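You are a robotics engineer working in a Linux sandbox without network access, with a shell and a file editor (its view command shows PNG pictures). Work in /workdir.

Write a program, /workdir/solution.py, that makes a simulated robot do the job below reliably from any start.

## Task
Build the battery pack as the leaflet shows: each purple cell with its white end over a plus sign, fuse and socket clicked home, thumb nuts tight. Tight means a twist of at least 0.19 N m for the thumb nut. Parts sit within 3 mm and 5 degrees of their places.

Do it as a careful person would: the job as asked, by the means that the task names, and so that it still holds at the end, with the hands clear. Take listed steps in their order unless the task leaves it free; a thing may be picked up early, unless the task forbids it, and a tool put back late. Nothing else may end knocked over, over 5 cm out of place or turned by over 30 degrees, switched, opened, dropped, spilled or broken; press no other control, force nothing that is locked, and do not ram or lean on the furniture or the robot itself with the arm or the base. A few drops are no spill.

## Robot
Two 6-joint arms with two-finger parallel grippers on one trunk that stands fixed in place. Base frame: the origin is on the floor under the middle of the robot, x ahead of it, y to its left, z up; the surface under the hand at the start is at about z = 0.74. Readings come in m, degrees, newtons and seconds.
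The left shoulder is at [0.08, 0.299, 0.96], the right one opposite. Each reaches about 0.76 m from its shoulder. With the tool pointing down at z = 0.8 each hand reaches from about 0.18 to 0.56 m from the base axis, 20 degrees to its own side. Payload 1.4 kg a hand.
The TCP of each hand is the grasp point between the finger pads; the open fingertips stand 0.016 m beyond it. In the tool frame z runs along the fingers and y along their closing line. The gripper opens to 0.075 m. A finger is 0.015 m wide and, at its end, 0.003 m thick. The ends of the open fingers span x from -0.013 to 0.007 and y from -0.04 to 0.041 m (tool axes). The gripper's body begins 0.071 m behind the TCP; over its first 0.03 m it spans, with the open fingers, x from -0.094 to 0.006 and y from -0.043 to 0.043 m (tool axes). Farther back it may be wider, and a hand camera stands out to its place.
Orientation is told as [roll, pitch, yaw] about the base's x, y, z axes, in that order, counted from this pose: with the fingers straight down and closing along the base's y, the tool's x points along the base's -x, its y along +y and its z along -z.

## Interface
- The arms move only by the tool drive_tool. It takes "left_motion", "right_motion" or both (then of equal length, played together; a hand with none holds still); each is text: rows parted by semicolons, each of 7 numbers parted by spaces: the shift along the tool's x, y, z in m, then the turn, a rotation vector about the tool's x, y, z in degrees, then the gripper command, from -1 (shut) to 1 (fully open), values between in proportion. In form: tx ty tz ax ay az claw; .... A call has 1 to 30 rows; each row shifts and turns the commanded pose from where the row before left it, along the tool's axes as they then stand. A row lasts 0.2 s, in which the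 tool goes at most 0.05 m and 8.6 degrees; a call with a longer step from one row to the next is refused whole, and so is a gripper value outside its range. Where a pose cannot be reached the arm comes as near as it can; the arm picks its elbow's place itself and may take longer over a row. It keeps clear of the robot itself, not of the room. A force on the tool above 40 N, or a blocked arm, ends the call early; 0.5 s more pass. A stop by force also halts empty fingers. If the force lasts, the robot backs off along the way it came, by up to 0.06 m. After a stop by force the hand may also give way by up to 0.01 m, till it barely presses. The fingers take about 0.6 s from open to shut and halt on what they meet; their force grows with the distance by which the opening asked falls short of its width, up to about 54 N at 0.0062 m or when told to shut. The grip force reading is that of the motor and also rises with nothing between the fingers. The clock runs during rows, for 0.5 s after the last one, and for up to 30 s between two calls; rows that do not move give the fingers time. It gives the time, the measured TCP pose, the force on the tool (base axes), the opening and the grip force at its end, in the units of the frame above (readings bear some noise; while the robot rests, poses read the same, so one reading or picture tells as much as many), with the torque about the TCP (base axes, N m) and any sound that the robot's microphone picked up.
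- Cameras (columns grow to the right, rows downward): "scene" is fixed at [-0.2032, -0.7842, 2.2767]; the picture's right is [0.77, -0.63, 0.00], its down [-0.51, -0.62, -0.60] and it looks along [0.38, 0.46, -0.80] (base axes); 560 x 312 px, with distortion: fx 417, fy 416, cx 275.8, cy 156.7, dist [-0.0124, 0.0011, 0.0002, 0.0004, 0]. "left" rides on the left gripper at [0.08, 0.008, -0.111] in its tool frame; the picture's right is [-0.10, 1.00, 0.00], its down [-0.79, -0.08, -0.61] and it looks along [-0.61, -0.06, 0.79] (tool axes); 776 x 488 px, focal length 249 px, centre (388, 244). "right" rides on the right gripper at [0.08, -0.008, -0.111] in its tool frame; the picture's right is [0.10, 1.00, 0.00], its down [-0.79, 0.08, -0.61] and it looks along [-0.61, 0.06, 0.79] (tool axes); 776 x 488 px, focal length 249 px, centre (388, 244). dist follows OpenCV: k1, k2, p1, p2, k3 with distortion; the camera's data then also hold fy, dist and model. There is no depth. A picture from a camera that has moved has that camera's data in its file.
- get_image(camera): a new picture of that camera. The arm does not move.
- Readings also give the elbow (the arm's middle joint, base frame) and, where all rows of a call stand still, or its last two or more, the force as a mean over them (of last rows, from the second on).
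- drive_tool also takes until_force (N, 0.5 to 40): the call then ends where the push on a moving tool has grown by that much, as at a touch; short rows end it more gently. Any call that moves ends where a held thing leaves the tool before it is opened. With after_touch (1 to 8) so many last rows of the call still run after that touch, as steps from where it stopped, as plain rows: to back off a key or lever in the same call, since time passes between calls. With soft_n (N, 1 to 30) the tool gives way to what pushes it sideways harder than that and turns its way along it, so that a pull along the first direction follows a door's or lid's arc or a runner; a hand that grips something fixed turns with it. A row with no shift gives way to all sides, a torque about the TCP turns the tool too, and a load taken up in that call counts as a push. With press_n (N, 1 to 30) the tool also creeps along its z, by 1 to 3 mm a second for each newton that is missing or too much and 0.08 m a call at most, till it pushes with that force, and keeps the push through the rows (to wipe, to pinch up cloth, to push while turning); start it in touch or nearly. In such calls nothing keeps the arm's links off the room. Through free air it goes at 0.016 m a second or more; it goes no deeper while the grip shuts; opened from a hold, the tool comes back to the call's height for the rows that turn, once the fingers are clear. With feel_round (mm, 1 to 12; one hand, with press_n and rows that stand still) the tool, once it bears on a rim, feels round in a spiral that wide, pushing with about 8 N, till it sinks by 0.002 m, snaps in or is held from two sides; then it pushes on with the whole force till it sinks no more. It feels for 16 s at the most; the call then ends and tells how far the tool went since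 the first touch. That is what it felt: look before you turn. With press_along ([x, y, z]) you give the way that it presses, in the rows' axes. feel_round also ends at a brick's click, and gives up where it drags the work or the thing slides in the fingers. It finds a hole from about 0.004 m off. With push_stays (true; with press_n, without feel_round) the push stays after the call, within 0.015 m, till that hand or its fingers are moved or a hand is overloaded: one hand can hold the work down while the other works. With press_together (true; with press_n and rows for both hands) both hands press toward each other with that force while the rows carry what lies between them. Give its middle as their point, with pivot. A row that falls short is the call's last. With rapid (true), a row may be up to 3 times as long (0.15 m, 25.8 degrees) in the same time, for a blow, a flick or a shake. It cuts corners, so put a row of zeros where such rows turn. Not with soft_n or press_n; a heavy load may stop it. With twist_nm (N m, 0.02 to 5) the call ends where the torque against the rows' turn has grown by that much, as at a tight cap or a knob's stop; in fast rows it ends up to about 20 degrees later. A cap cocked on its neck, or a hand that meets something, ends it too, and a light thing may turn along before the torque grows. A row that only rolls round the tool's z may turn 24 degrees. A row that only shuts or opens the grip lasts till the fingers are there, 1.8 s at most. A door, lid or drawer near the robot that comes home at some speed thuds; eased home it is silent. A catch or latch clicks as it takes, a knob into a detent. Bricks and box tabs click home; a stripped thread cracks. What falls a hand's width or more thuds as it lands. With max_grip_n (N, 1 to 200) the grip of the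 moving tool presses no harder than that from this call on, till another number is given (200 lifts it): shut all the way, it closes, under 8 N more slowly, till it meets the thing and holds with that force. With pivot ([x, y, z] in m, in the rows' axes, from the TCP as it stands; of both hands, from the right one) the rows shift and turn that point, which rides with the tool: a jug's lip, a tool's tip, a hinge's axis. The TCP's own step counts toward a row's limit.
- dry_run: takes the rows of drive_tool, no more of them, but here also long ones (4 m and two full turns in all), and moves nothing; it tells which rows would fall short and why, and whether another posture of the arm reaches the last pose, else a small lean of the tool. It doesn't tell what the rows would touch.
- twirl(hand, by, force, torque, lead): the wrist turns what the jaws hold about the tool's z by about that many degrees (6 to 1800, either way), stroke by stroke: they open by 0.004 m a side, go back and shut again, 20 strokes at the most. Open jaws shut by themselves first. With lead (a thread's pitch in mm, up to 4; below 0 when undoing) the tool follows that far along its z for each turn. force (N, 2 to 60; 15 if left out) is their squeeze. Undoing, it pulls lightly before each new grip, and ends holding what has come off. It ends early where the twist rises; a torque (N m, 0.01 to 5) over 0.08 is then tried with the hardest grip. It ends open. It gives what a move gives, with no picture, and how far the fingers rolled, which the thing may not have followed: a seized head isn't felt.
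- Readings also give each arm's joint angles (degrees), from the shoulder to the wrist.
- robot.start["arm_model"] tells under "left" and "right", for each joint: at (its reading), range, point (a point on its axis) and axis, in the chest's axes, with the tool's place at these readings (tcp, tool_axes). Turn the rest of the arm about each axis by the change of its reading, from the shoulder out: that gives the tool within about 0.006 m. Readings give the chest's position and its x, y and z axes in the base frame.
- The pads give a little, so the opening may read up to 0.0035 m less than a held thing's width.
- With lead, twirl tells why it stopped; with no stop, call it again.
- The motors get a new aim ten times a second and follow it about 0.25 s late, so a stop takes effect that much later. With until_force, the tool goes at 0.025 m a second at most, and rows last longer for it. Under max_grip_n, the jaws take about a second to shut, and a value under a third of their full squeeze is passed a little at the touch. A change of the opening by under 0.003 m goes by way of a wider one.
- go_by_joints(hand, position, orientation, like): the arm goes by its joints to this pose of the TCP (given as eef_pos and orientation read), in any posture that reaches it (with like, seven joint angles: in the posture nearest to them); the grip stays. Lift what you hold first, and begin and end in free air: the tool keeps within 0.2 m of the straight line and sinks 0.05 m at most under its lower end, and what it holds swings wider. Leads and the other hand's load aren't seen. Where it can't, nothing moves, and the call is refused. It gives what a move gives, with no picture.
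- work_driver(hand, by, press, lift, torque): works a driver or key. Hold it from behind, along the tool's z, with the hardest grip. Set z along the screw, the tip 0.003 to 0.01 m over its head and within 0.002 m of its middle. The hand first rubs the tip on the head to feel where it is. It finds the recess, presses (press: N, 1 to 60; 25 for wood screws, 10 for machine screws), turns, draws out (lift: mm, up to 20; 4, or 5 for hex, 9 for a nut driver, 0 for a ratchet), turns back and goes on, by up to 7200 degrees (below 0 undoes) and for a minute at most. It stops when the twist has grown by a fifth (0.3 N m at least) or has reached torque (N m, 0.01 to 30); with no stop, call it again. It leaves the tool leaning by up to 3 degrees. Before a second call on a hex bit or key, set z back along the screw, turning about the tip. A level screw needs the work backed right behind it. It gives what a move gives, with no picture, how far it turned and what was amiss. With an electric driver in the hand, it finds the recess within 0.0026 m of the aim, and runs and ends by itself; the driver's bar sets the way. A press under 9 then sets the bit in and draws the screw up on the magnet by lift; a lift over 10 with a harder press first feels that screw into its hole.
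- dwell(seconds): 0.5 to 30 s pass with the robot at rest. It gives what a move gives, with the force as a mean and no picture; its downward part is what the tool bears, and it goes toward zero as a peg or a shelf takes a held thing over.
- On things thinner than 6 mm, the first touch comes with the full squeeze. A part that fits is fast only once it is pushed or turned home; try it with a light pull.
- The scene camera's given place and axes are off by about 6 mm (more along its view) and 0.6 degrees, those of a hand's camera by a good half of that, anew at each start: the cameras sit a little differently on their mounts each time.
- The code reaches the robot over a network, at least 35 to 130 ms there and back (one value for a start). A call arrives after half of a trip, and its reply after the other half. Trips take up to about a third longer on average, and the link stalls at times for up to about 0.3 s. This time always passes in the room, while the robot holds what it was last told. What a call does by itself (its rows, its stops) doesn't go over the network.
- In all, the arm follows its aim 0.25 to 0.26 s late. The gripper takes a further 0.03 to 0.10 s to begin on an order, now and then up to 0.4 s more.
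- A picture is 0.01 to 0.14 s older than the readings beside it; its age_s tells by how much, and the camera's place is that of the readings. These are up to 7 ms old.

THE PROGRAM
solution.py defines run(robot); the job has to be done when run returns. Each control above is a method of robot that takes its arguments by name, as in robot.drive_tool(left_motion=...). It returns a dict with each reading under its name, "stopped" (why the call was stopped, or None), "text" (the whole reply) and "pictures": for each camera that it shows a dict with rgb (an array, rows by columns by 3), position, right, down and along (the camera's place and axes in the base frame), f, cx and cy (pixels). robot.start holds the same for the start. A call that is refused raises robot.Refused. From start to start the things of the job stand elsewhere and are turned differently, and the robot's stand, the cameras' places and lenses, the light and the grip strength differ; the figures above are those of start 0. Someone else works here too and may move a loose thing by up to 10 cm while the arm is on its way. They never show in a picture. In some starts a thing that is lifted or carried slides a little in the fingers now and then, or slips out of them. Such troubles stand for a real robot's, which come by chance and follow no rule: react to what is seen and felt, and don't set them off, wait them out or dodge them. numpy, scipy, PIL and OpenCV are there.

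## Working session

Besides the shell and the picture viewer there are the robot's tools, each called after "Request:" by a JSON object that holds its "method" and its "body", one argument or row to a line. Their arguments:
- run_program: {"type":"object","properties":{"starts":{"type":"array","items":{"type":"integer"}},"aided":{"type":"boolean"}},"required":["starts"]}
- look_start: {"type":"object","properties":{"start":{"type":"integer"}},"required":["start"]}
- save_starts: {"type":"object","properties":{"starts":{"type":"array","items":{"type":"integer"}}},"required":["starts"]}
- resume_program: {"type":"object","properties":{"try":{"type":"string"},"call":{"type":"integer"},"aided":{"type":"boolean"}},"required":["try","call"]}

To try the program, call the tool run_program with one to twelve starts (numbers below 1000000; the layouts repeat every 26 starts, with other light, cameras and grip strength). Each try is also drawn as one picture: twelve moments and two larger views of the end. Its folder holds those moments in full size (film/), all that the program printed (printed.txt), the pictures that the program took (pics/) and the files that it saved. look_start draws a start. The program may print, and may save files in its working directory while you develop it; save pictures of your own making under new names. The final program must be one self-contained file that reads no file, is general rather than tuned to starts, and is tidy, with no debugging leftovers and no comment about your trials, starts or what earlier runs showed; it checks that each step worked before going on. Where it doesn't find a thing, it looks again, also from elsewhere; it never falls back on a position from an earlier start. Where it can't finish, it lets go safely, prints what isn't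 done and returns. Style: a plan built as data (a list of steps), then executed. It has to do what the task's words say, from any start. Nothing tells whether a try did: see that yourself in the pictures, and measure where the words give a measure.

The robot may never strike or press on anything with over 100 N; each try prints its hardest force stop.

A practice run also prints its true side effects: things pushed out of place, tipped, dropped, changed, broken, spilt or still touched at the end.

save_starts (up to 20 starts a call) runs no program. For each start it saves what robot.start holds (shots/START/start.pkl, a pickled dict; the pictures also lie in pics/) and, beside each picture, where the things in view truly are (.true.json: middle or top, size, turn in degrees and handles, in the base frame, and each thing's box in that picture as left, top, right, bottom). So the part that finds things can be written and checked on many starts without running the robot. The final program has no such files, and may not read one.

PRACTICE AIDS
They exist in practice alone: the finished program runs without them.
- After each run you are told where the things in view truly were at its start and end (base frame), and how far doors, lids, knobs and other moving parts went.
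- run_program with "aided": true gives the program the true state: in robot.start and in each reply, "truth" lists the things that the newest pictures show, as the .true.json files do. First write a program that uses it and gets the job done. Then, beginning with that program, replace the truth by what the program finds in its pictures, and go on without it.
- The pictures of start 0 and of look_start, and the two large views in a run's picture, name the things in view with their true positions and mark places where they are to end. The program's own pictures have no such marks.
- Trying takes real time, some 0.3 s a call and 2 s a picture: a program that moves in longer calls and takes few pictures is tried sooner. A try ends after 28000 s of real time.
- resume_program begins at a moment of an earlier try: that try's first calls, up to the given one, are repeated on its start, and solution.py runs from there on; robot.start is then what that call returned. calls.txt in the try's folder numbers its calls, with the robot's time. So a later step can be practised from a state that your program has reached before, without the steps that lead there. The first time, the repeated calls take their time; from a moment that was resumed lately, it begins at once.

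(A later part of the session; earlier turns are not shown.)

```bash
cd /workdir/dev; cat src/k_handle.py
```

```text
from j_plan import *  # dev

# ---------------------------------------------------------------- taking and leaving things

# Where a thing is in the tool's frame, when it is looked at from near by or from high up.
CLOSE_SPOTS = ((60, 0, 10), (50, 0, 50), (30, 0, 100), (0, 0, 170))
HIGH_SPOTS = ((40, 0, 140), (20, 0, 200), (-20, 0, 280))
FAINT_SCORE, FAIR_SCORE = 0.4, 0.5
# The share of its contrast that the housing keeps when it is seen through the lid.
VEIL = 0.3
RUN_UP = 16.0
DRAG = 40.0
GUARD_N = 22.0
PINCH_N = 14.0
HARD_PUSH_N = 35.0
DEPTH_DOUBT = 4.0
PECKS = 22
PITCH = 1.0
STROKE_GAP, STROKE_STEP = 44.0, 5
TURNING_N = 26.0
# The reading at which a nut counts as tight: 0.19 N m, the joints' friction, and a margin.
TIGHT_NM = 0.36


class Load:
    """A thing in a hand.

    grasp: the tool's pose in the thing's frame. held_up: the tool's height when the thing last stuck on top of a seat.
    aside: how far off the aim has to be, by what the thing has met."""

    def __init__(self, arm, thing, grasp, width):
        self.arm, self.thing, self.grasp, self.taken, self.width = arm, thing, grasp, grasp, width
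        self.held_up, self.aside, self.clicks = None, np.zeros(3), arm.clicks
        self.known = stiffness(np.array([2, 2, 1.3]), 1, arm.tool[:3, :3].T) + stiffness(np.array([50, 0.4, 50]), 50)

    @property
    def pose(self):
        return self.arm.tool @ inv(self.grasp)

    @property
    def corners(self):
        """The corners of the thing's bounding box, in the tool's frame."""
        return apply(inv(self.grasp), grid(*self.thing.kind.body.bounds.T))

    @property
    def points(self):
        skin = apply(inv(self.grasp), self.thing.kind.skin[:, :3])
        return np.vstack([np.c_[skin, np.zeros(len(skin))], hand_points(self.width)])

    @property
    def grasps(self):
        return Grasps(self.grasp[None], np.array([self.width]), np.zeros(1))

    @property
    def clicked(self):
        return self.arm.clicks > self.clicks

    @property
    def held(self):
        return max(self.width - 6, 0.8) < self.arm.gap < self.width + 1.8

    def check(self):
        if not self.held:
            raise Trouble("the %s is not in the fingers" % self.thing.kind.name)

    def measure(self, view, others):
        """Updates the grasp from a picture. The thing can slide and turn only between the pads.

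        One picture tells little of depth and of that turn, so it needs a much better fit to be believed in these."""
        tool, shape = view.camera @ inv(self.arm.mount), self.thing.kind.shape
        tip, axes = shift(z=TIP - 4), np.kron(np.eye(2), tool[:3, :3])

        def about_tip(information, at):
            return moved_to(axes @ information @ axes.T, (tool @ tip)[:3, 3], at[:3, 3])

        def attempt(degrees, doubt, slide):
            at = tool @ tip @ turn(Y, degrees) @ inv(tip) @ inv(self.grasp)
            pads = stiffness(np.array([4, 0.4, 4]), np.array([0.7, doubt, 0.7]))
            fit = Fit([view], shape, at, about_tip(pads, at), others, (6, 3.5, 2, 1.5), 400, slide, shaded=True)
            fit.score, change = quality(fit), difference(inv(tool) @ fit.pose, inv(self.grasp))
            fit.merit = fit.score - 0.1 * (doubt > 2) - 0.2 * abs(change[4]) - 0.005 * np.linalg.norm(change[:3])
            return fit

        fits = [attempt(0, 1, 0), attempt(0, 1, 9), attempt(0, 8, 0)]
        if max(fit.score for fit in fits) < 0.75 * self.arm.sharpness:
            fits += [attempt(degrees, 8, 12) for degrees in (-12, 12, -28, 28)]
        best = max(fits, key=lambda fit: fit.merit)
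        before = self.grasp  # dev
        if best.score > 0.35:
            known = self.known if best in fits[:2] else stiffness(np.array([3, 0.4, 3]), np.array([0.7, 25, 0.7]))
            at, sight = tool @ inv(self.taken), np.r_[unit(best.pose[:3, 3] - view.camera[:3, 3]), 0, 0, 0]
            seen = np.linalg.inv(np.linalg.inv(best.information + stiffness(30, 30)) + DEPTH_DOUBT ** 2 * np.outer(sight, sight))
            self.grasp = inv(nudged(at, np.linalg.solve(seen + about_tip(known, at), seen @ difference(best.pose, at)))) @ tool
            self.taken = self.taken if best in fits[:2] else self.grasp
        log("    held", np.round([f.score for f in fits], 2).tolist(), fits.index(best), best.count, *[difference(p, inv(before)) * [1, 1, 1, 57, 57, 57] for p in (inv(tool) @ best.pose, inv(self.grasp))], "gap", self.arm.gap)  # dev
        return best


class Searcher(Lookout):
    """Looks closely at things, and for those that aren't where they were."""

    def __init__(self, robot):
        super().__init__(robot)
        self.load, self.placed, self.searches = None, {}, 0

    def sight_housing(self, arm):
        """A picture, placed by what it shows of the housing. Notes the arm's error as it now stands.

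        Through the lid, the parts that are in the housing show better than the housing itself."""
        def fit_from(offset, shape, others, doubt, reaches):
            guess = shift(*offset) @ arm.error @ self.housing.pose
            prior = moved_to(stiffness(*doubt), arm.tool[:3, 3], guess[:3, 3])
            return Fit([view], shape, guess, prior, others + held, reaches, 700 if shape is HOUSING else 900)

        view, thing = arm.look(), self.load and self.load.thing
        held, fits = [(thing.kind.shape, self.load.pose)] if thing else [], []
        if thing and thing.kind is LID:
            view.contrast = VEIL
            inside = [solid.moved(inv(self.housing.pose) @ part.pose) for part in self.placed for solid in part.kind.shape.solids]
            fits.append(fit_from((0, 0), Shape(HOUSING.solids + inside), [], (2.5, 0.5), (5, 3, 2, 1.5)))
        else:
            others = [(shape, arm.error @ at) for shape, at in self.scene.around(self.housing.place, 180, [self.housing, thing])]
            for offset in ((0, 0), (4, 0), (-4, 0), (0, 5), (0, -5)):
                fits.append(fit_from(offset, HOUSING, others, (3, 0.6), (7, 4, 2.5, 1.5)))
                if fits[-1].share > 0.6 * arm.sharpness:
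                    break
        fit = max(fits, key=lambda fit: fit.share)
        if fit.support > 60 and fit.share > 0.4 * arm.sharpness:
            arm.error = fit.pose @ inv(self.housing.pose)
        log("    housing", fit.share, fit.count, len(fits), "err", difference(arm.error @ arm.tool, arm.tool) * [1, 1, 1, 57, 57, 57])  # dev
        view.fit = fit; fit.pose = inv(arm.error) @ fit.pose  # dev
        view.camera, view.contrast = inv(arm.error) @ view.camera, 1.0
        return view

    def views_of(self, place, count, spots):
        """Pictures of a place from different sides, by the arm that is best placed."""
        offers = []
        for arm in self.arms:
            joints, cameras = self.scene.viewpoints(arm, place, spots)
            if len(joints):
                ways = cameras[:, :3, 3] - place
                costs = np.log(np.linalg.norm(ways, axis=1)) + 2.5 * np.maximum(0.72 - unit(ways)[:, 2], 0)
                offers.append((np.sort(costs)[:25].mean() - 0.02 * np.log(len(costs)) - 0.05 * (arm is self.working),
                               arm, joints, unit(ways), costs))
        if not offers:
            return []
        _, arm, joints, ways, costs = min(offers, key=lambda offer: offer[0])
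        views = []
        for _ in range(2 * count):
            i = (costs + np.abs(joints - arm.joints).max(1) / 500).argmin()
            costs = costs + 0.8 * np.exp(-np.sum((ways - ways[i]) ** 2, 1) / 0.35)
            with contextlib.suppress(Blocked):
                self.go(arm, joints[i])
                arm.error = np.eye(4)
                views.append(self.sight_housing(arm) if self.over_housing(place) else arm.look())
            if len(views) == count:
                break
        return views

    def over_housing(self, place):
        return self.housing.distance([[*place[:2], JIG_LIFT]])[0] < 0

    def match(self, thing, views, area, hints=()):
        """Takes for the thing's pose the one that fits the views best: a hint, or one anywhere in the area.

        If none fits and there is no hint, takes the one that would account for most of what is left over."""
        def options():
            yield from (Thing(thing.kind, at) for at in hints)
            level = guesses(scene, Overhead(views, *area), thing.kind, 1)
            yield from level[:2]
            leads.extend(itertools.islice(hunt(scene, views, thing.kind, *area), 5))
            yield from leads + level[2:]

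        scene, leads = copy.copy(self.scene), []
        scene.things = [other for other in scene.things if other is not thing]
        fits = [other for other in rate(scene, views, options(), 1, 10) if not clash(other, scene.things)] if views else []
        best = max(fits, key=lambda other: other.score, default=Thing(thing.kind, thing.pose))
        log("  match", thing.kind.name, thing.score, "->", np.round([f.score for f in fits], 2).tolist(), difference(best.pose, thing.pose) * [1, 1, 1, 57, 57, 57])  # dev
        [show("match %.2f" % best.score, v, best.place, 20 + 0.5 * thing.kind.size.max(), [(Edges(v, thing.kind.shape, best.pose, scene.around(best.place, 100), 300), best.pose)]) for v in best_views(views, best.place, 3)]  # dev
        if best.score > FAINT_SCORE:
            thing.pose = best.pose
        elif leads and not hints:
            thing.pose = leads[0].pose
        thing.score = best.score
        return best.score

    def close_views(self, thing):
        return self.views_of(thing.place, 3, np.add(CLOSE_SPOTS, np.multiply((-35, 0, 50), thing.kind.size.max() > 100)))

    def look_closely(self, thing, views=None):
        """Looks at a thing's place from near by. Gives how well the thing is seen there."""
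        reach = 35 + thing.kind.size.max() / 2
        return self.match(thing, views or self.close_views(thing), (thing.place - reach, thing.place + reach), [thing.pose])

    def search(self, thing):
        """Looks for a thing round its last place, then over the whole bench; each time also closely, where it seems to be."""
        if thing in self.scene.things:
            self.match(thing, self.views_of(thing.place * [1, 1, 0], 5, HIGH_SPOTS), (thing.place - 220, thing.place + 220))
            if self.look_closely(thing) > FAIR_SCORE:
                return
            self.scene.things.remove(thing)
        self.searches += 1
        views = [view for arm in sorted(self.arms, key=lambda arm: arm is not self.working) for view in self.sweep(
            arm, NEAR_ROWS + FAR_ROWS, 70 * np.sin(2 * self.searches))]
        enough = FAINT_SCORE if self.match(thing, views, self.area) > FAINT_SCORE else FAIR_SCORE
        self.scene.things.append(thing)
        if self.look_closely(thing) < enough:
            self.scene.things.remove(thing)
            raise Trouble("the %s is not to be found" % thing.kind.name)

    def make_sure(self, thing):
        """Finds out just how a thing lies, wherever it is."""
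        before, score = thing.pose, thing.score > FAINT_SCORE and self.look_closely(thing)
        if score < (FAINT_SCORE if max(spread(before, thing.pose, thing.kind.body.corners)) < 7 else FAIR_SCORE):
            self.search(thing)
        thing.sure = True


class Handler(Searcher):
    """Takes things, leaves them, presses and screws them."""

    def hover(self, arm, tool, opening=None):
        """Comes down to a tool pose from wherever the arm is: with its load, or with its fingers that wide."""
        above = self.scene.raised(arm, arm.model.clip(arm.joints_for(tool)), tool[2, 3] + RUN_UP)
        if self.load:
            self.go(arm, above, 0, self.load.points, [self.load.thing])
        else:
            self.go(arm, above, opening)
        arm.error = np.eye(4)
        if not arm.glide(tool):
            raise Trouble("the hand met something: %s" % arm.stopped)
        arm.learn_lag(0.8)

    @staticmethod
    def settle(arm, tool, points, within, up=Z):
        """Comes to a tool pose exactly. The joints stick, so each try comes down anew and mends the last one's miss."""
        for _ in range(2):
            if not (arm.glide(shift(*RUN_UP * up) @ tool, 12) and arm.glide(tool, until_force=GUARD_N)):
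                raise Trouble("the hand met something: %s" % arm.stopped)
            arm.learn_lag(0.7)
            sideways, height = spread(arm.tool, tool, points)
            log("    settle", sideways, height)  # dev
            if sideways < within and height < 2.5 * within:
                break

    @staticmethod
    def back_off(arm, height=HOVER):
        arm.glide(shift(*height * away(arm.meant)) @ arm.meant)

    # ------------------------------------------------------------ taking

    def take(self, move):
        arm, thing, kind = move.arm, move.thing, move.thing.kind
        tool = thing.pose @ move.turned @ move.grasp
        thing.tried.append(tool)
        tips = grid((-5, 5), (-move.opening / 2, move.opening / 2), TIP)
        self.hover(arm, shift(*HOVER * away(tool)) @ tool, move.opening)
        view, thing.sure = arm.look(), False
        fit = locate(self.scene, thing, [view], 4, 4, False, 1.0, 0.4)
        change = difference(fit.pose, thing.pose)
        log("    hover", fit.score, fit.share, fit.count, change * [1, 1, 1, 57, 57, 57])  # dev
        show("hover %.2f" % fit.score, view, tool[:3, 3] + 12 * tool[:3, 2], 15 + 0.4 * kind.size.max(), [(fit.edges[0], fit.own[0])])  # dev
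        faint = fit.score < FAINT_SCORE and fit.share < 0.55 * arm.sharpness * 0.7 ** min(thing.failures, 2)
        if faint or np.linalg.norm(change[:3]) > 10:
            thing.score = fit.score
            raise Trouble("the %s is not where it was" % kind.name)
        tool = same_way_round(kind, fit.pose, thing.pose) @ move.turned @ move.grasp
        self.settle(arm, shift(*14 * away(tool)) @ tool, tips, 0.25 * (move.opening - move.width) / 2, away(tool))
        arm.glide(tool, until_force=GUARD_N)
        log("    down", difference(arm.tool, tool) * [1, 1, 1, 57, 57, 57], arm.force)  # dev
        if arm.tool[2, 3] - tool[2, 3] > 4:
            self.back_off(arm)
            raise Trouble("the fingers don't get round the %s" % kind.name)
        miss = (inv(tool) @ arm.tool)[:3, 3]
        if move.askew and kind in PLATES:
            arm.grip(0, max_grip_n=PINCH_N)
            log("    pinch", arm.gap)  # dev
            arm.glide(shift(z=14) @ tool, 5, until_force=GUARD_N)
            log("    pinch", arm.gap, arm.force)  # dev
        arm.grip(0, max_grip_n=200)
        log("    gap", arm.gap, "of", move.width)  # dev
        if not move.askew and arm.gap > move.width + 0.8:
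            arm.grip(move.opening)
            arm.glide(shift(z=2.5) @ arm.meant)
            miss = (inv(tool) @ arm.tool)[:3, 3] / 2
            arm.grip(0)
            log("    again gap", arm.gap, "of", move.width, miss)  # dev
        self.load = Load(arm, thing, shift(*move.grasp[:3, [0, 2]] @ miss[[0, 2]]) @ move.grasp, move.width)
        if not (move.askew or self.load.held):
< truncated lines 290-368 >
...icap(way) for way in seat.ways]))]

    def line_up(self, seat):
        """Brings the load to the start of a way in. Gives the way, the pose to let go in, and how far to open there."""
        def target():
            roomy = Target(self.scene, [arm], load.grasps, seat, [load.thing], 0.7)
            return roomy if best_grasp(roomy)[0] < np.inf else Target(self.scene, [arm], load.grasps, seat, [load.thing], 2.5)

        load, arm = self.load, self.load.arm
        release, opening = self.choose_release(target())
        way = self.choose_way(seat, release)
        within = 2.4 if len(way) > 2 else 1.0 + seat.kind.size.max() / 300
        self.hover(arm, seat.stops(release, way)[0] @ load.grasp)
        for attempt in range(4):
            now = self.measure_load(seat)
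            apart = np.linalg.norm(difference(seat.options()[0], release) * [1, 1, 0, 30, 30, 30], axis=1)
            release, opening = self.choose_release(target(), np.minimum(apart, 1) + apart / 10)
            first = seat.stops(release, way)[0]
            miss = spread(now, first, seat.kind.body.corners)
            log("  line-up", miss[0], miss[1], "release", difference(release, seat.home(release)) * [1, 1, 1, 57, 57, 57], opening)  # dev
            if miss[0] < within * (1 + attempt / 3) and miss[1] < 4 or attempt == 3 and max(miss) < 8:
                return way, release, opening
            if miss[0] > 15:
                self.hover(arm, first @ load.grasp)
            else:
                self.settle(arm, arm.error @ first @ load.grasp, load.corners, within)
        raise Trouble("the %s can't be lined up" % seat.name)

    def wiggle(self, reach, degrees, depth=4.0):
        """Bears down lightly on what the load has met, and moves it round in widening loops."""
        load, arm = self.load, self.load.arm
        tool, middle = arm.meant, load.pose[:3, 3]
        tool[2, 3] = arm.tool[2, 3] - depth
        k = np.arange(56)
        size = np.minimum(1, np.minimum((k + 4) / 40, (55 - k) / 6))
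        tools = [shift(*middle + reach * s * np.array([np.cos(a), np.sin(a), 0])) @ turn(Z, degrees * s * np.sin(0.43 * a))
                 @ shift(*-middle) @ tool for s, a in zip(size, k * np.pi / 4)]
        arm.glide(tool)
        arm.play(arm.model.clip(arm.joints_for(np.array(tools))))
        log("    wiggle", arm.tool[2, 3] - tool[2, 3] - depth, arm.force)  # dev

    def lower(self, at, step=11.0, give=4.0):
        """Lowers the load toward a pose in steps, but stops once it is held up. Gives by how much the hand stays above."""
        arm = self.load.arm
        tool = arm.error @ at @ self.load.grasp
        drop = arm.meant[2, 3] - tool[2, 3]
        for rest in np.linspace(drop, 0, int(max(drop, 0) / step) + 2)[1:]:
            free = arm.glide(shift(z=rest) @ tool, 5, until_force=GUARD_N)
            log("    down", rest, difference(arm.tool, shift(z=rest) @ tool) * [1, 1, 1, 57, 57, 57], arm.force)  # dev
            if not free or arm.tool[2, 3] > tool[2, 3] + rest + give:
                break
        self.load.check()
        return arm.tool[2, 3] - tool[2, 3]

    @staticmethod
    def is_in(seat, release, now):
        """Whether a part in a pose is past all that could hold it up, or as low as it should be let go."""
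        corners = seat.kind.body.corners
        rise, drop = ((apply(at, corners) - apply(seat.home(at), corners))[:, 2] for at in (now, release))
        log("  inserted", rise.max(), drop.max(), difference(now, release) * [1, 1, 1, 57, 57, 57])  # dev
        aside = spread(now, same_way_round(seat.kind, release, now), corners)[0]
        return (rise < np.maximum(seat.throat, drop.clip(0) + seat.jam - 1) + seat.lenience).all() and aside < 5 + seat.kind.size.max() / 70

    def work_in(self, seat, stops, release):
        """Takes the lined-up load down its way, and wiggles it where it is held up. Tells whether it got in."""
        reaches = list(seat.wiggles)
        for left, stop in zip(range(len(stops))[::-1], stops):
            while (self.lower(stop) > (6.5 if left else seat.jam) + seat.lenience
                   or not (left or self.is_in(seat, release, self.measure_load(seat)))):
                if not reaches:
                    return False
                reach = reaches.pop(0)
                self.wiggle(reach, min(reach * 90 / seat.kind.size.max(), 4))
        return True

    def peck(self, seat, at):
        """Taps the load down at spots ever farther round a pose, till it sinks below where it was held up before."""
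        load, arm = self.load, self.load.arm
        tool, last = arm.error @ at @ load.grasp, arm.meant
        tool[2, 3] = last[2, 3] = load.held_up
        for k in range(PECKS):
            spot = shift(*seat.axes @ (np.cos(2.4 * k), np.sin(2.4 * k) / (3 if seat.slim else 1), 0) * 0.8 * np.sqrt(k)) @ tool
            tools = [shift(z=z) @ last for z in (1, 4)] + [shift(z=z) @ spot for z in (4, 4, 2, -0.5, -3, -5)]
            free, last = arm.play(arm.model.clip(arm.joints_for(np.array(tools)))), spot
            log("    peck", k, difference(arm.tool, tool)[:3], arm.force)  # dev
            if not free or arm.tool[2, 3] < load.held_up - 2:
                break
        load.check()

    def feel_in(self, seat, stops, release):
        """Lets the lined-up load find its way in by touch, and pushes it home. Tells whether it got in.

        A part that snaps is caught by springs well before it clicks; from there on a pull would lift the housing.
        If it sinks all the way with no click, it has slid off beside a slim holder, and the aim has to shift."""
        load, arm = self.load, self.load.arm
        if load.held_up is None:
            self.lower(stops[-1], 4.0, 2.2)
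        else:
            self.peck(seat, stops[-1])
        load.held_up = arm.tool[2, 3]
        arm.bear_down(seat.push, feel_round=min(4 + 2 * len(seat.failed), 4 if seat.slim else 9))
        log("    felt", int(load.clicked), arm.force)  # dev
        now = self.measure_load(seat)
        for force in (MOST_PRESS_N, HARD_PUSH_N) if seat.snaps else ():
            if load.clicked or not self.is_in(seat, release, now) or now[2, 3] < seat.place[2] + 1.5:
                break
            arm.bear_down(force)
            log("    pushed", int(load.clicked), arm.force)  # dev
            now = self.measure_load(seat)
        if seat.snaps and load.clicked:
            return True
        if seat.slim and now[2, 3] < seat.place[2] + 3:
            across = seat.axes[:, 1]
            load.held_up, load.aside = None, load.aside - 2.5 * across * np.sign(across @ (now - stops[-1])[:3, 3])
            log("  beside", difference(now, stops[-1])[:3], load.aside)  # dev
            return False
        return self.is_in(seat, release, now)

    def insert(self, seat):
        """Brings the load into its seat and lets it go.

        The camera tells least along its line of sight, so a way straight down that has failed is tried to either side on that."""
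        arm = self.load.arm
        for _ in range(4 if seat.push else 3):
            way, release, opening = self.line_up(seat)
            stops = seat.stops(release, way)
            if way is seat.ways[-1]:
                sight = unit(((arm.tool @ arm.mount)[:3, 3] - self.load.pose[:3, 3]) * [1, 1, 0])
                stops = shift(*self.load.aside if seat.slim else sight * (0, 0, 2.5, -2.5)[seat.failed.count(way) % 4]) @ stops
                self.settle(arm, arm.error @ stops[0] @ self.load.grasp, self.load.corners, 0.7 + seat.kind.size.max() / 300)
            if (self.feel_in if seat.push else self.work_in)(seat, stops[1:], release):
                shove = -seat.righting * release[:3, 2] @ seat.axes[:, 0]
                return self.let_go(opening, seat.axes @ (shove, 0, 0.35 * shove) if shove > 1 else None)
            seat.failed.append(way)
            self.back_off(arm, seat.entry)
        raise Trouble("the %s does not go in" % seat.name)

    # ------------------------------------------------------------ pressing and screwing

    def lay_fingers_on(self, thing, spot, doubt=0.0):
        """Lays the shut fingertips on a thing's top above a spot in it, or `doubt` higher. Gives the arm, and its pose on the top."""
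        eye, tips = inv(thing.pose) @ shift(*spot + 100 * Z), fingertip_grasps()
        top = shift(*spot + Z * (100 - min(thing.kind.body.cast(eye[:3, 3], -eye[None, :3, 2])[0][0], 100)))
        cost, a, g = best_grasp(Station(self.scene, self.arms, tips, [top], [0], (0.1,), [thing], leeway=1.0))
        if cost == np.inf:
            raise Trouble("no finger gets at the %s" % thing.kind.name)
        arm, tool = self.arms[a], top @ tips.tools[g]
        log("  touch", arm.side, cost, arm.joints_for(tool).round())  # dev
        self.hover(arm, shift(z=doubt + 20) @ tool, 0)
        if self.over_housing(spot) and not doubt:
            self.sight_housing(arm)
            self.settle(arm, shift(z=8) @ arm.error @ tool, [TIP * Z], 1.0)
        arm.glide(shift(z=doubt) @ arm.error @ tool, 4, until_force=GUARD_N)
        return arm, arm.error @ tool

    def press(self, thing, force):
        """Presses a part down: in its middle, or toward its higher end."""
        size = thing.kind.size
        spots = apply(thing.pose, np.outer((0, -0.27, 0.27), size * (size > 50) * (size == size.max())))
        arm, tool = self.lay_fingers_on(thing, spots[(spots[:, 2] + (1, 0, 0)).argmax()])
        arm.bear_down(force)
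        log("  pressed", difference(arm.tool, tool)[:3], arm.force)  # dev
        self.back_off(arm)

    def press_end(self, lid, spot):
        """Presses an end of the lid down, and rubs it to and fro if it stays high. Tells whether the fingers feel it down."""
        arm, tool = self.lay_fingers_on(lid, apply(lid.pose, spot), 16)
        angles = np.linspace(0, 2 * np.pi, 30)
        loop = np.c_[np.sin(angles), 0.4 * np.sin(3 * angles), 0 * angles] @ lid.pose[:3, :3].T
        for force, reach in ((8, 0), (12, 7), (12, 11)):
            arm.bear_down(force, reach * loop[:30 if reach else 10])
            log("  end", reach, difference(arm.tool, tool)[:3], arm.force)  # dev
            rise = arm.tool[2, 3] - tool[2, 3]
            if rise < 2.5:
                break
        self.back_off(arm)
        return -8 < rise < 2.5

    def draw_in(self, thing):
        """Drags a thing that can't be taken to where there is room, best toward the robot, under the fingertips."""
        inward = unit(min((arm.model.foot - thing.place for arm in self.arms), key=np.linalg.norm) * [1, 1, 0])
        slides = turn(Z, np.arange(-150, 181, 30))[:, :3, :3] @ inward * DRAG
        rooms = self.scene.clearance([shift(*slide + 4 * Z) @ thing.pose for slide in slides], thing.kind.skin, [thing], 2)
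        slide = slides[(rooms + slides @ inward / DRAG).argmax()]
        arm, tool = self.lay_fingers_on(thing, thing.place + 2 * unit(slide))
        arm.bear_down(3, np.outer(np.linspace(-0.4, 1, 30).clip(0), slide))
        log("  dragged", rooms, difference(arm.tool, tool)[:3], arm.force)  # dev
        self.back_off(arm)
        thing.pose, thing.sure = shift(*slide / 2) @ thing.pose, False

    def best_stroke(self, nut):
        """The arm and the tool poses for the longest easy clockwise stroke round a nut."""
        offers = []
        for arm, forward in itertools.product(self.arms, range(0, 56, 5)):
            yaws = heading(nut.place - arm.model.foot) + np.arange(120, -121, -STROKE_STEP)
            tools = np.array([tool_pose(nut.place + 2.6 * Z, yaw, forward) @ shift(z=3.5 - TIP) for yaw in yaws])
            joints = arm.joints_for(tools)
            easy = (arm.model.slack(joints) > 6) & (arm.model.slack(arm.joints_for(shift(z=LIFT) @ tools)) > 0)
            easy[easy] = self.scene.clearance(shift(z=-4) @ tools[easy], hand_points(STROKE_GAP), [nut]) > 2
            for good, run in itertools.groupby(range(len(yaws)), easy.__getitem__):
                run = list(run)
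                if good and len(run) > 6:
                    strain = np.maximum(35 - joints[run, 2].min(), 0)
                    offers.append((STROKE_STEP * len(run) - 0.5 * forward - 2 * strain, arm, tools[run]))
        if not offers:
            raise Trouble("no hand can turn the nut")
        return max(offers, key=lambda offer: offer[0])[1:]

    @staticmethod
    def twist(arm, place):
        """The torque with which a nut at that place resists the hand."""
        return arm.moment[2] + np.cross(arm.tool[:3, 3] - place, arm.force)[2] / 1000

    def screw_down(self, nut, thread):
        """Runs a nut down stroke by stroke. Once it stops, it is drawn tight in small steps; gives the torque."""
        arm, tools = self.best_stroke(nut)
        self.hover(arm, shift(z=HOVER) @ tools[0], STROKE_GAP)
        fit = locate(self.scene, nut, [self.sight_housing(arm)], 1.5, 2, False, 1.0, 0.4)
        place = apply(arm.error, fit.pose[:3, 3] if fit.score > FAIR_SCORE else nut.place)
        log("  stroke", arm.side, len(tools), np.degrees(np.arccos(-tools[0, 2, 2])), fit.score, fit.pose[:3, 3] - nut.place)  # dev
        tools, turned, tightenings, torque = shift(*place - nut.place) @ tools, 0.0, 0, 0.0
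        self.settle(arm, shift(z=12) @ tools[0], [TIP * Z], 1.5)
        arm.glide(tools[0], until_force=GUARD_N)
        while turned < 360 * (thread / PITCH + 4) and tightenings < 4:
            stroke = shift(z=-min(turned / 360 * PITCH, thread)) @ tools
            joints = arm.joints_for(stroke)
            arm.grip(0, max_grip_n=TURNING_N + 8 * max(tightenings - 1, 0))
            if not 21 < arm.gap < 28:
                break
            if tightenings:
                torque = 0.0
                for step in joints[1:9]:
                    arm.follow(step, 15)
                    torque = max(torque, self.twist(arm, place))
                    log("    twist", self.twist(arm, place))  # dev
                    if torque > TIGHT_NM:
                        break
            else:
                arm.follow(joints, 40, twist_nm=0.15)
            snug = arm.stopped or self.twist(arm, place) > 0.2 or torque > 0.2
            reached = np.linalg.norm(joints - arm.joints, axis=1).argmin()
            turned, tightenings = turned + STROKE_STEP * reached, tightenings + 1 if snug else 0
            log("    turned", turned, arm.gap, self.twist(arm, place), difference(arm.tool, stroke[reached])[:3], arm.force)  # dev
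            arm.grip(STROKE_GAP)
            if torque > TIGHT_NM:
                break
            if arm.astray:
                arm.get_bearings()
            arm.follow(joints[reached::-1], 40)
            arm.learn_lag(0.7)
            if np.linalg.norm(arm.tool[:3, 3] - stroke[0, :3, 3]) > 3:
                arm.follow(joints[0])
        arm.grip(STROKE_GAP, max_grip_n=200)
        self.back_off(arm)
        nut.pose = shift(z=-min(turned / 360 * PITCH, thread)) @ nut.pose
        return torque
```

```bash
cd /workdir/dev; cat src/l_job.py; for s in 3 14 25; do echo "=== $s"; W=150 ./lg.sh 038_start$s 88 9999 1 | head -60; done
```

```text
from k_handle import *  # dev

# ---------------------------------------------------------------- the job

TRIES = 12
LID_ENDS = (118, -118)
INSIDES = (*PLATES, CELL, BAR, FUSE, SOCKET, BOARD)
Step = collections.namedtuple("Step", "name action subject")


def leaflet_seats(housing, plus_sides):
    """The leaflet's steps, as the seats to fill in their order."""
    seat = functools.partial(Seat, housing)

    def plate_seat(kind, side, leans, pivot, righting):
        """A plate goes in with one end first, is drawn to the end wall, and then to its side wall."""
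        way = np.multiply(((-6, -8, 46, -4.5, 0), (-6, -8, 30.5, -4.5, 0), (-6, 7, 30.5, -4.5, 0), (-6, 5, 14, 0, 0),
                           (4.5, 3, 14, 0, 0), (3, 2, 5, 0, 0), (1, 1, 0, 0, 0)), (side, 1, 1, 1, 1)).tolist()
        return seat(kind.name, kind, (36.4 * side, 40.45, 23.6), 0, 27, 8, grid(0, (0, 2, 4)), leans, pivot, [way],
                    righting=righting)

    def cell_seat(i):
        """A cell goes in with either end first, is drawn to the plate there, and then laid level."""
        way = ((-5.5, 0, 44, 0, 12), (-5.5, 0, 31, 0, 12), (5, 0, 31, 0, 12), (5, 0, 25, 0, 2), (3, 0, 17, 0, 0), (0.5, 0, 0, 0, 0))
        drops = np.vstack([grid(0, (2, 4, 6, 8, 10)), grid((-2, 2), (5, 8)), grid((-4, 4), 8.5)])
        return seat("cell %d" % (i + 1), CELL, (0, CELL_YS[i], 16.8), 90 - 90 * plus_sides[i], 32, 23, drops,
                    ways=[np.multiply(way, (side, 1, 1, 1, side)).tolist() for side in (1, -1)])

    return [
        plate_seat(BLUE_PLATE, 1, (0, 3, 6, 9, 12), (-2.6, 0, -16), 50),
        plate_seat(RED_PLATE, -1, (0, 2.5, 5), (-2.6, 0, 6), 0),
        *map(cell_seat, (0, 7, 1, 6, 2, 5, 3, 4)),
        seat("bar", BAR, (0, 42.2, 33.4), 0, 15, 6.5, grid(0, (0, 2)), (0, 3, 6, 9), (0, 0, -6.9)),
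        seat("fuse", FUSE, (-22.2, -74, 25), 0, 11, 8, grid(0, (0, 2, 4, 6)), (0, 3, 6), (0, 0, -10),
             push=25, snaps=True, slim=True),
        seat("socket", SOCKET, (-30.8, -103.4, 23.5), 0, 22, 8, grid(0, (0, 3, 6)), (0, 3), push=25, snaps=True),
        seat("board", BOARD, (18, -94.45, 29.5), 0, 10, 4.5, grid(0, (0, 2)), push=4),
        seat("lid", LID, (0, 0, 49), 0, 17, 6.5, grid(0, (0, 2)), (0, 3, 6, 9), (-27, 0, -6.5), jam=12, wiggles=(4.5, 6.5, 8)),
        *(seat("thumb nut %d" % (i + 1), NUT, (*stud, 59.3), 0, 8, 5.5, push=6, thread=6.1)
          for i, stud in enumerate(STUDS[[0, 3, 1, 2]]))]


class Assembler(Handler):
    """Carries out the steps of the plan, checks each, and mends what went wrong."""

    def __init__(self, robot):
        super().__init__(robot)
        self.current, self.heard, self.shaken = None, 0, False

    @property
    def clicks(self):
        """The clicks since a part was last taken."""
        return sum(arm.clicks for arm in self.arms) - self.heard

    def loose(self):
        return [thing for thing in self.scene.things if thing.kind.holds and thing not in self.placed]

    def in_the_way(self, thing, reach):
        """The loose things within reach of a thing, the nearest first."""
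        gaps = [(thing.distance(apply(other.pose, other.kind.skin[:, :3])).min(), other)
                for other in self.loose() if other is not thing]
        return [other for gap, other in sorted(gaps, key=lambda pair: pair[0]) if gap < reach]

    def next_move(self, seat):
        """The next move toward filling a seat; it may be one that clears something away. None: look first."""
        things = sorted((thing for thing in self.loose() if thing.kind is seat.kind), key=lambda thing: (
            thing is not self.current, lies_level(thing), np.linalg.norm(thing.place - seat.place)))
        if not things or not things[0].sure:
            self.make_sure(things[0] if things else Thing(seat.kind, seat.pose))
            return None
        things = things[:4 if things[0] is not self.current and lies_level(things[0]) else 1]
        blockers = [other for other in self.in_the_way(things[0], 12) if lies_on(self.scene, other, things[0])]
        if not blockers:
            try:
                return plan_move(self.scene, self.arms, things, seat)
            except Crowded:
                blockers = self.in_the_way(things[0], 45)
        things[0].sure = False
        for blocker in blockers:
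            with contextlib.suppress(Trouble):
                return plan_move(self.scene, self.arms, [blocker])
        self.current = things[0]
        if things[0].failures % 2:
            self.draw_in(things[0])
        raise Trouble("the %s can't be reached" % seat.kind.name)

    def fetch(self, seat):
        """Gets a part for the seat into a hand, in a grasp with which it can be put in; unless it lies there already."""
        for _ in range(12):
            thing = self.current
            if thing and thing.kind is seat.kind and thing.sure and thing.failures % 2 and seat.holds(thing.pose):
                return thing
            move = self.next_move(seat)
            if move and not move.thing.sure:
                self.make_sure(move.thing)
            elif move:
                self.current, self.heard = move.thing, self.heard + self.clicks
                self.take(move)
                if move.spare is None:
                    return move.thing
                self.put_away(move.spare)
        raise Trouble("no grasp takes the %s to its place" % seat.kind.name)

    def is_seated(self, seat, thing):
        """Looks whether a part sits in its seat: from where the hand is and, in doubt, from several sides."""
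        def seen_in_seat(views):
            thing.pose = seat.home(left)
            fit = locate(self.scene, thing, views, 1.2, 2, seat.kind in (CELL, SOCKET), 4, 4)
            [show("seat %.2f" % fit.score, view, seat.place, 25 + 0.45 * seat.kind.size.max(), [(e, o)]) for view, e, o in zip(views, fit.edges, fit.own)]  # dev
            log("  seat", fit.score, fit.share, "miss", *seat.miss(fit.pose), difference(fit.pose, seat.home(fit.pose)) * [1, 1, 1, 57, 57, 57])  # dev
            thing.pose, thing.score = fit.pose, fit.score
            return fit.score * seat.holds(fit.pose)

        left = thing.pose
        if seen_in_seat([self.sight_housing(self.working)]) > FAIR_SCORE + 0.05:
            return True
        views = self.close_views(thing)
        score, seated = seen_in_seat(views), thing.pose
        if score > FAIR_SCORE + 0.05:
            return True
        thing.pose = left
        thing.sure = self.look_closely(thing, views) > FAIR_SCORE
        log("  seat", thing.score, "miss", *seat.miss(thing.pose), difference(thing.pose, seat.home(thing.pose)) * [1, 1, 1, 57, 57, 57])  # dev
        if score > max(thing.score - 0.08, 0.3):
            thing.pose, thing.score = seated, max(score, FAINT_SCORE + 0.01)
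        return seat.holds(thing.pose) and thing.score > FAINT_SCORE

    def bed_in(self, seat, thing):
        """Checks a part that has been left in its seat; presses it if it stands proud or has not clicked home."""
        if seat.kind is LID:
            return self.bed_lid(seat, thing)
        for force in (MOST_PRESS_N, HARD_PUSH_N, None) if seat.snaps else (10, 20, None):
            seated = self.is_seated(seat, thing)
            if self.clicks and (seated or thing.score < FAIR_SCORE) if seat.snaps else seated:
                return
            sideways, height = seat.miss(thing.pose)
            if not force or thing.score < FAINT_SCORE or sideways > 7 or height > seat.entry / 2 + 2:
                raise Trouble("the %s does not sit in its place" % seat.name)
            self.press(thing, force)

    def bed_lid(self, seat, lid):
        """The lid wedges on its studs easily, and pictures show that badly. So both ends are pressed, and felt to be down."""
        lid.pose = seat.home(lid.pose)
        for _ in range(2):
            if all([self.press_end(lid, (0, y, 0)) for y in LID_ENDS]):
                return
        raise Trouble("the lid does not sit in its place")

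    def tighten(self, seat, nut):
        """Screws a nut down till it is tight, and checks that it has come down on the lid."""
        nut.pose, down = seat.pose, copy.copy(seat)
        down.pose = shift(z=-seat.thread) @ seat.pose
        for _ in range(3):
            torque = self.screw_down(nut, nut.place[2] - down.pose[2, 3])
            if self.is_seated(down, nut) and torque > TIGHT_NM:
                return
            if down.miss(nut.pose)[0] > 5.5 or nut.score < FAINT_SCORE:
                raise Trouble("the %s has come off its stud" % seat.name)
        raise Stuck("the %s does not get tight" % seat.name)

    def recover(self):
        """After a trouble: puts away what the hand still holds, or notes where it fell."""
        if self.current:
            self.current.failures += 1
        self.shaken |= bool(self.working) and self.housing.distance([self.working.tool[:3, 3] * [1, 1, 0]])[0] < 80
        if self.load and self.load.arm.gap > 0.8:
            try:
                self.back_off(self.load.arm)
                self.put_away()
            except (Trouble, ValueError):
                log("PUT AWAY", __import__("traceback").format_exc())  # dev
                self.touch_down()
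        if self.load:
            thing = self.load.thing
            self.let_go(min(self.load.arm.gap + 9, FULL_GAP))
            thing.pose, thing.score, thing.sure = pose(thing.place * [1, 1, 0]) @ thing.kind.rests[0], 0.0, False

    def persist(self, name, action, tries, thing=None):
        """Tries an action till it works. Tells whether it did."""
        self.current = thing
        for _ in range(tries):
            try:
                action()
                return True
            except (Trouble, ValueError) as trouble:
                print("%s: %s" % (name, trouble))
                log("TROUBLE", trouble if isinstance(trouble, Trouble) else __import__("traceback").format_exc())  # dev
                self.recover()
        return False

    def shut_in(self, seats):
        """The parts behind the housing that would be hard to reach once their turn has come."""
        def cost(thing, others):
            scene = copy.copy(self.scene)
            scene.things = scene.things + others
            return best_grasp(Source(scene, self.arms, thing))[0]

        for thing in self.loose():
            if thing.place[0] > self.housing.place[0] and self.housing.distance([thing.place])[0] < 130:
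                earlier = itertools.takewhile(lambda seat: seat.kind is not thing.kind, seats)
                log("  behind", thing.kind.name, thing.place, cost(thing, []), cost(thing, [Thing(s.kind, s.pose) for s in itertools.takewhile(lambda seat: seat.kind is not thing.kind, seats)]))  # dev
                if cost(thing, [Thing(seat.kind, seat.pose) for seat in earlier]) > cost(thing, []) + REGRASP_COST:
                    yield thing

    def bring_near(self, thing):
        """A step: moves a part to an easier place. If that fails, the part's own step is left to cope."""
        def action():
            if not thing.sure:
                self.make_sure(thing)
            move = plan_move(self.scene, self.arms, [thing])
            self.take(move)
            self.put_away(move.spare)

        self.persist("far " + thing.kind.name, action, 3, thing)

    def has_come_out(self, thing, views):
        """Whether a part that was put in is now clearly seen to lie elsewhere."""
        seat, seated = self.placed[thing], thing.pose
        fit = locate(self.scene, thing, best_views(views, thing.place, 3), 1.2, 2, False, 4, 4)
        log("  audit", seat.name, fit.score, *seat.miss(fit.pose))  # dev
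        with contextlib.suppress(Trouble):
            if not (fit.score > FAINT_SCORE and seat.holds(fit.pose) or self.is_seated(seat, thing)):
                self.make_sure(thing)
                if thing.score > FAIR_SCORE and not seat.holds(thing.pose):
                    return True
        thing.pose = seated
        self.scene.things += [thing] * (thing not in self.scene.things)
        return False

    def look_over(self, kinds):
        """A step: looks whether the parts of these kinds are still in their seats, and puts back any that has come out."""
        def action():
            views = self.views_of(np.mean([thing.place for thing in things], 0), 3, HIGH_SPOTS[:2])
            strays[:] = [thing for thing in things if self.has_come_out(thing, views)]

        things, strays, current = [thing for thing in self.placed if thing.kind in kinds], [], self.current
        if things and not any(thing.kind is LID for thing in self.placed):
            self.persist("check", action, 2)
        self.shaken = False
        for seat, thing in [(self.placed.pop(thing), thing) for thing in strays]:
            print("%s: it has come out" % seat.name)
            self.fill(seat, thing)
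        self.current = current

    def fill(self, seat, part=None):
        """A step: puts a part in its seat. After a trouble near the housing, the parts in it are checked first."""
        def action():
            if self.shaken and (not self.current or self.current.sure and not self.over_housing(self.current.place)):
                self.look_over(INSIDES)
            thing = self.fetch(seat)
            if self.load:
                self.insert(seat)
            self.bed_in(seat, thing)
            if seat.thread:
                self.tighten(seat, thing)
            else:
                thing.pose = seat.home(thing.pose)
            self.placed[thing] = seat

        if not self.persist(seat.name, action, TRIES, part):
            raise Stuck("the %s could not be put in" % seat.name)


def build_plan(assembler, plus_sides):
    """The steps: parts that would get shut in are brought near; then each seat is filled, with checks before covering."""
    seats = leaflet_seats(assembler.housing.pose, plus_sides)
    plan = [Step("far " + thing.kind.name, assembler.bring_near, thing) for thing in assembler.shut_in(seats)]
    for seat in seats:
        if seat.kind in (BAR, LID):
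            plan.append(Step("check before the " + seat.name, assembler.look_over, INSIDES))
        plan.append(Step(seat.name, assembler.fill, seat))
    return plan


def run(robot):
    assembler, plan = Assembler(robot), None
    try:
        plan = build_plan(assembler, assembler.survey())
        while plan:
            plan[0].action(plan[0].subject)
            plan.pop(0)
        print("The battery pack is built.")
    except (Trouble, Stuck, ValueError) as reason:
        print("Stopped, as %s. Not done: %s." % (reason, ", ".join(step.name for step in plan) if plan else "all steps"))
    with contextlib.suppress(Trouble, ValueError):
        assembler.recover()
        assembler.park()
=== 3
88 H [467.7 -32.6 2 ] 0.21 [(18, 1.14, 0.7), (16, 1.1, 0.77)]
88 found 24 hou0.00 mat0.81 tra0.53 lid0.77 bar0.58 fus0.92 nut0.90 soc0.80 cel0.79 nut0.79 cel0.79 cel0.79 cel0.78 nut0.75 cel0.75 cel0.71 cel0.70 ce
88 marks [[0.8399999737739563, 0.9200000166893005, 0.0, 0.0, 0.9599999785423279, 0.9700000286102295, 0.0, 0.029999999329447746], [0.0, 0.1400000005960
88 plus [1 1 -1 -1 1 1 -1 -1]
88 BIAS fuse [0 2 0]
88 BIAS socket [0 -2.5 0 ]
88 BIAS board [1.2 -2.2 0 ]
88 BIAS thumb nut 1 [2.2 -1.2 0 ]
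88 BIAS thumb nut 2 [2.1 1.4 0 ]
88 BIAS thumb nut 3 [-2.4 0.5 0 ]
88 BIAS thumb nut 4 [-1.5 -2 0 ]
88 ===== fuse t 190 cpu 42
95 match fuse 0.92 -> [0.87] [0.2 -0.3 0 0 0 0.5]
95 plan first 0.73 last 0.37 direct 12.80
95 move fuse [465 -320 10] right w 26.20 open 35.20 skew 0 cost 0.91 joints [-24 50 85 48 -34 82] direct
107 DROPPED fuse at [445 -103 65] housing [468 -33 2]
107 TROUBLE the right arm was stopped on its way: PRACTICE DROP
120 match fuse 0.00 -> [0.66, 0.0, 0.64, 0.65, 0.42, 0.35, 0.37, 0.67, 0.26] [15.3 -37.7 18.4 -119.6 -14 -119.6]
126 match fuse 0.67 -> [0.53, 0.0, 0.63, 0.26, 0.4, 0.24, 0.14, 0.21, 0.0, 0.51] [1.3 -1.6 0.4 38.1 -175 0 ]
126 plan first 14.31 last 0.37 direct inf
126 relay 32.66 then right 3.89 usable 20
126 move fuse [461 -142 23] right w 8.40 open 13.40 skew 0.00 cost 13.18 joints [33 53 63 66 10 -68] [240 -290 13]
135 TROUBLE the fingers don't get round the fuse
141 match fuse 0.63 -> [0.62, 0.0, 0.63, 0.61, 0.34, 0.33, 0.0, 0.6, 0.13] [1.1 1.4 -2 0 0 -0.2]
141 plan first inf last 0.37 direct inf
141 TROUBLE the fuse can't be reached
141 STUCK the fuse could not be put in
141 truth (([462., -141., 23]), -168.0, 90) seat [445.7 -104.7 27 ]
142 ===== end t 347 cpu 104
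142 mem 425
=== 14
94 match fuse 0.76 -> [0.78] [1.2 -0.9 -1.2 0 0 0 ]
94 plan first inf last 0.24 direct inf
94 TROUBLE the fuse can't be reached
100 match fuse 0.78 -> [0.8] [0 0.6 -1.3 0 0 0.1]
100 plan first inf last 0.24 direct inf
100 touch right 3.38 [-18 78 36 14 -8 -65]
104 dragged [2 2 2 2 2 2 2 2 2 2 2 2] [-18.1 6 -4.6] [3.9 -2.1 4.5]
105 TROUBLE the fuse can't be reached
113 match fuse 0.80 -> [0.78] [-17.5 14.4 -1.7 0 0 0 ]
113 plan first 9.40 last 0.24 direct inf
113 relay 37.36 then right 4.55 usable 15
113 move fuse [672 -526 4] right w 30.00 open 44.00 skew 0 cost 5.43 joints [-14 81 19 42 20 22] [470 -285 4]
124 DROPPED fuse at [473 -289 85] housing [569 -147 2]
124 TROUBLE the right arm was stopped on its way: PRACTICE DROP
126 STUCK the fuse could not be put in
126 truth (([513., -320., 7]), 90.0, 77) seat [545.5 -222.6 27 ]
128 ===== end t 285 cpu 73
128 mem 405
=== 25
94 match fuse 0.79 -> [0.37, 0.37, 0.37, 0.57, 0.57, 0.57, 0.57, 0.57, 0.37, 0.15] [61.1 54.2 -0.8 0 0 1 ]
94 plan first inf last 0.37 direct inf
94 TROUBLE the fuse can't be reached
100 match fuse 0.57 -> [0.83] [2.4 0.5 -2.1 0 0 0.1]
100 plan first inf last 0.37 direct inf
100 touch right 3.26 [-19 78 35 13 -16 -69]
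104 dragged [2 2 2 2 2 2 2 2 2 2 2 2] [-17.7 5 -4.5] [4.2 -1.1 4.1]
105 TROUBLE the fuse can't be reached
113 match fuse 0.83 -> [0.61, 0.75] [-28.6 16.9 -0.7 0 0 -1.2]
113 plan first 3.72 last 0.37 direct inf
113 relay 78.17 then left inf usable 28
113 move fuse [683 -503 4] right w 26.20 open 40.20 skew 0 cost 2.80 joints [-16 75 31 30 7 9] [590 -425 4]
124 DROPPED fuse at [654 -488 72] housing [522 -186 2]
124 TROUBLE the right arm was stopped on its way: PRACTICE DROP
126 STUCK the fuse could not be put in
126 truth (([670., -501., 15]), -141.0, 180) seat [500 -258.1 27 ]
128 ===== end t 294 cpu 72
128 mem 422
```

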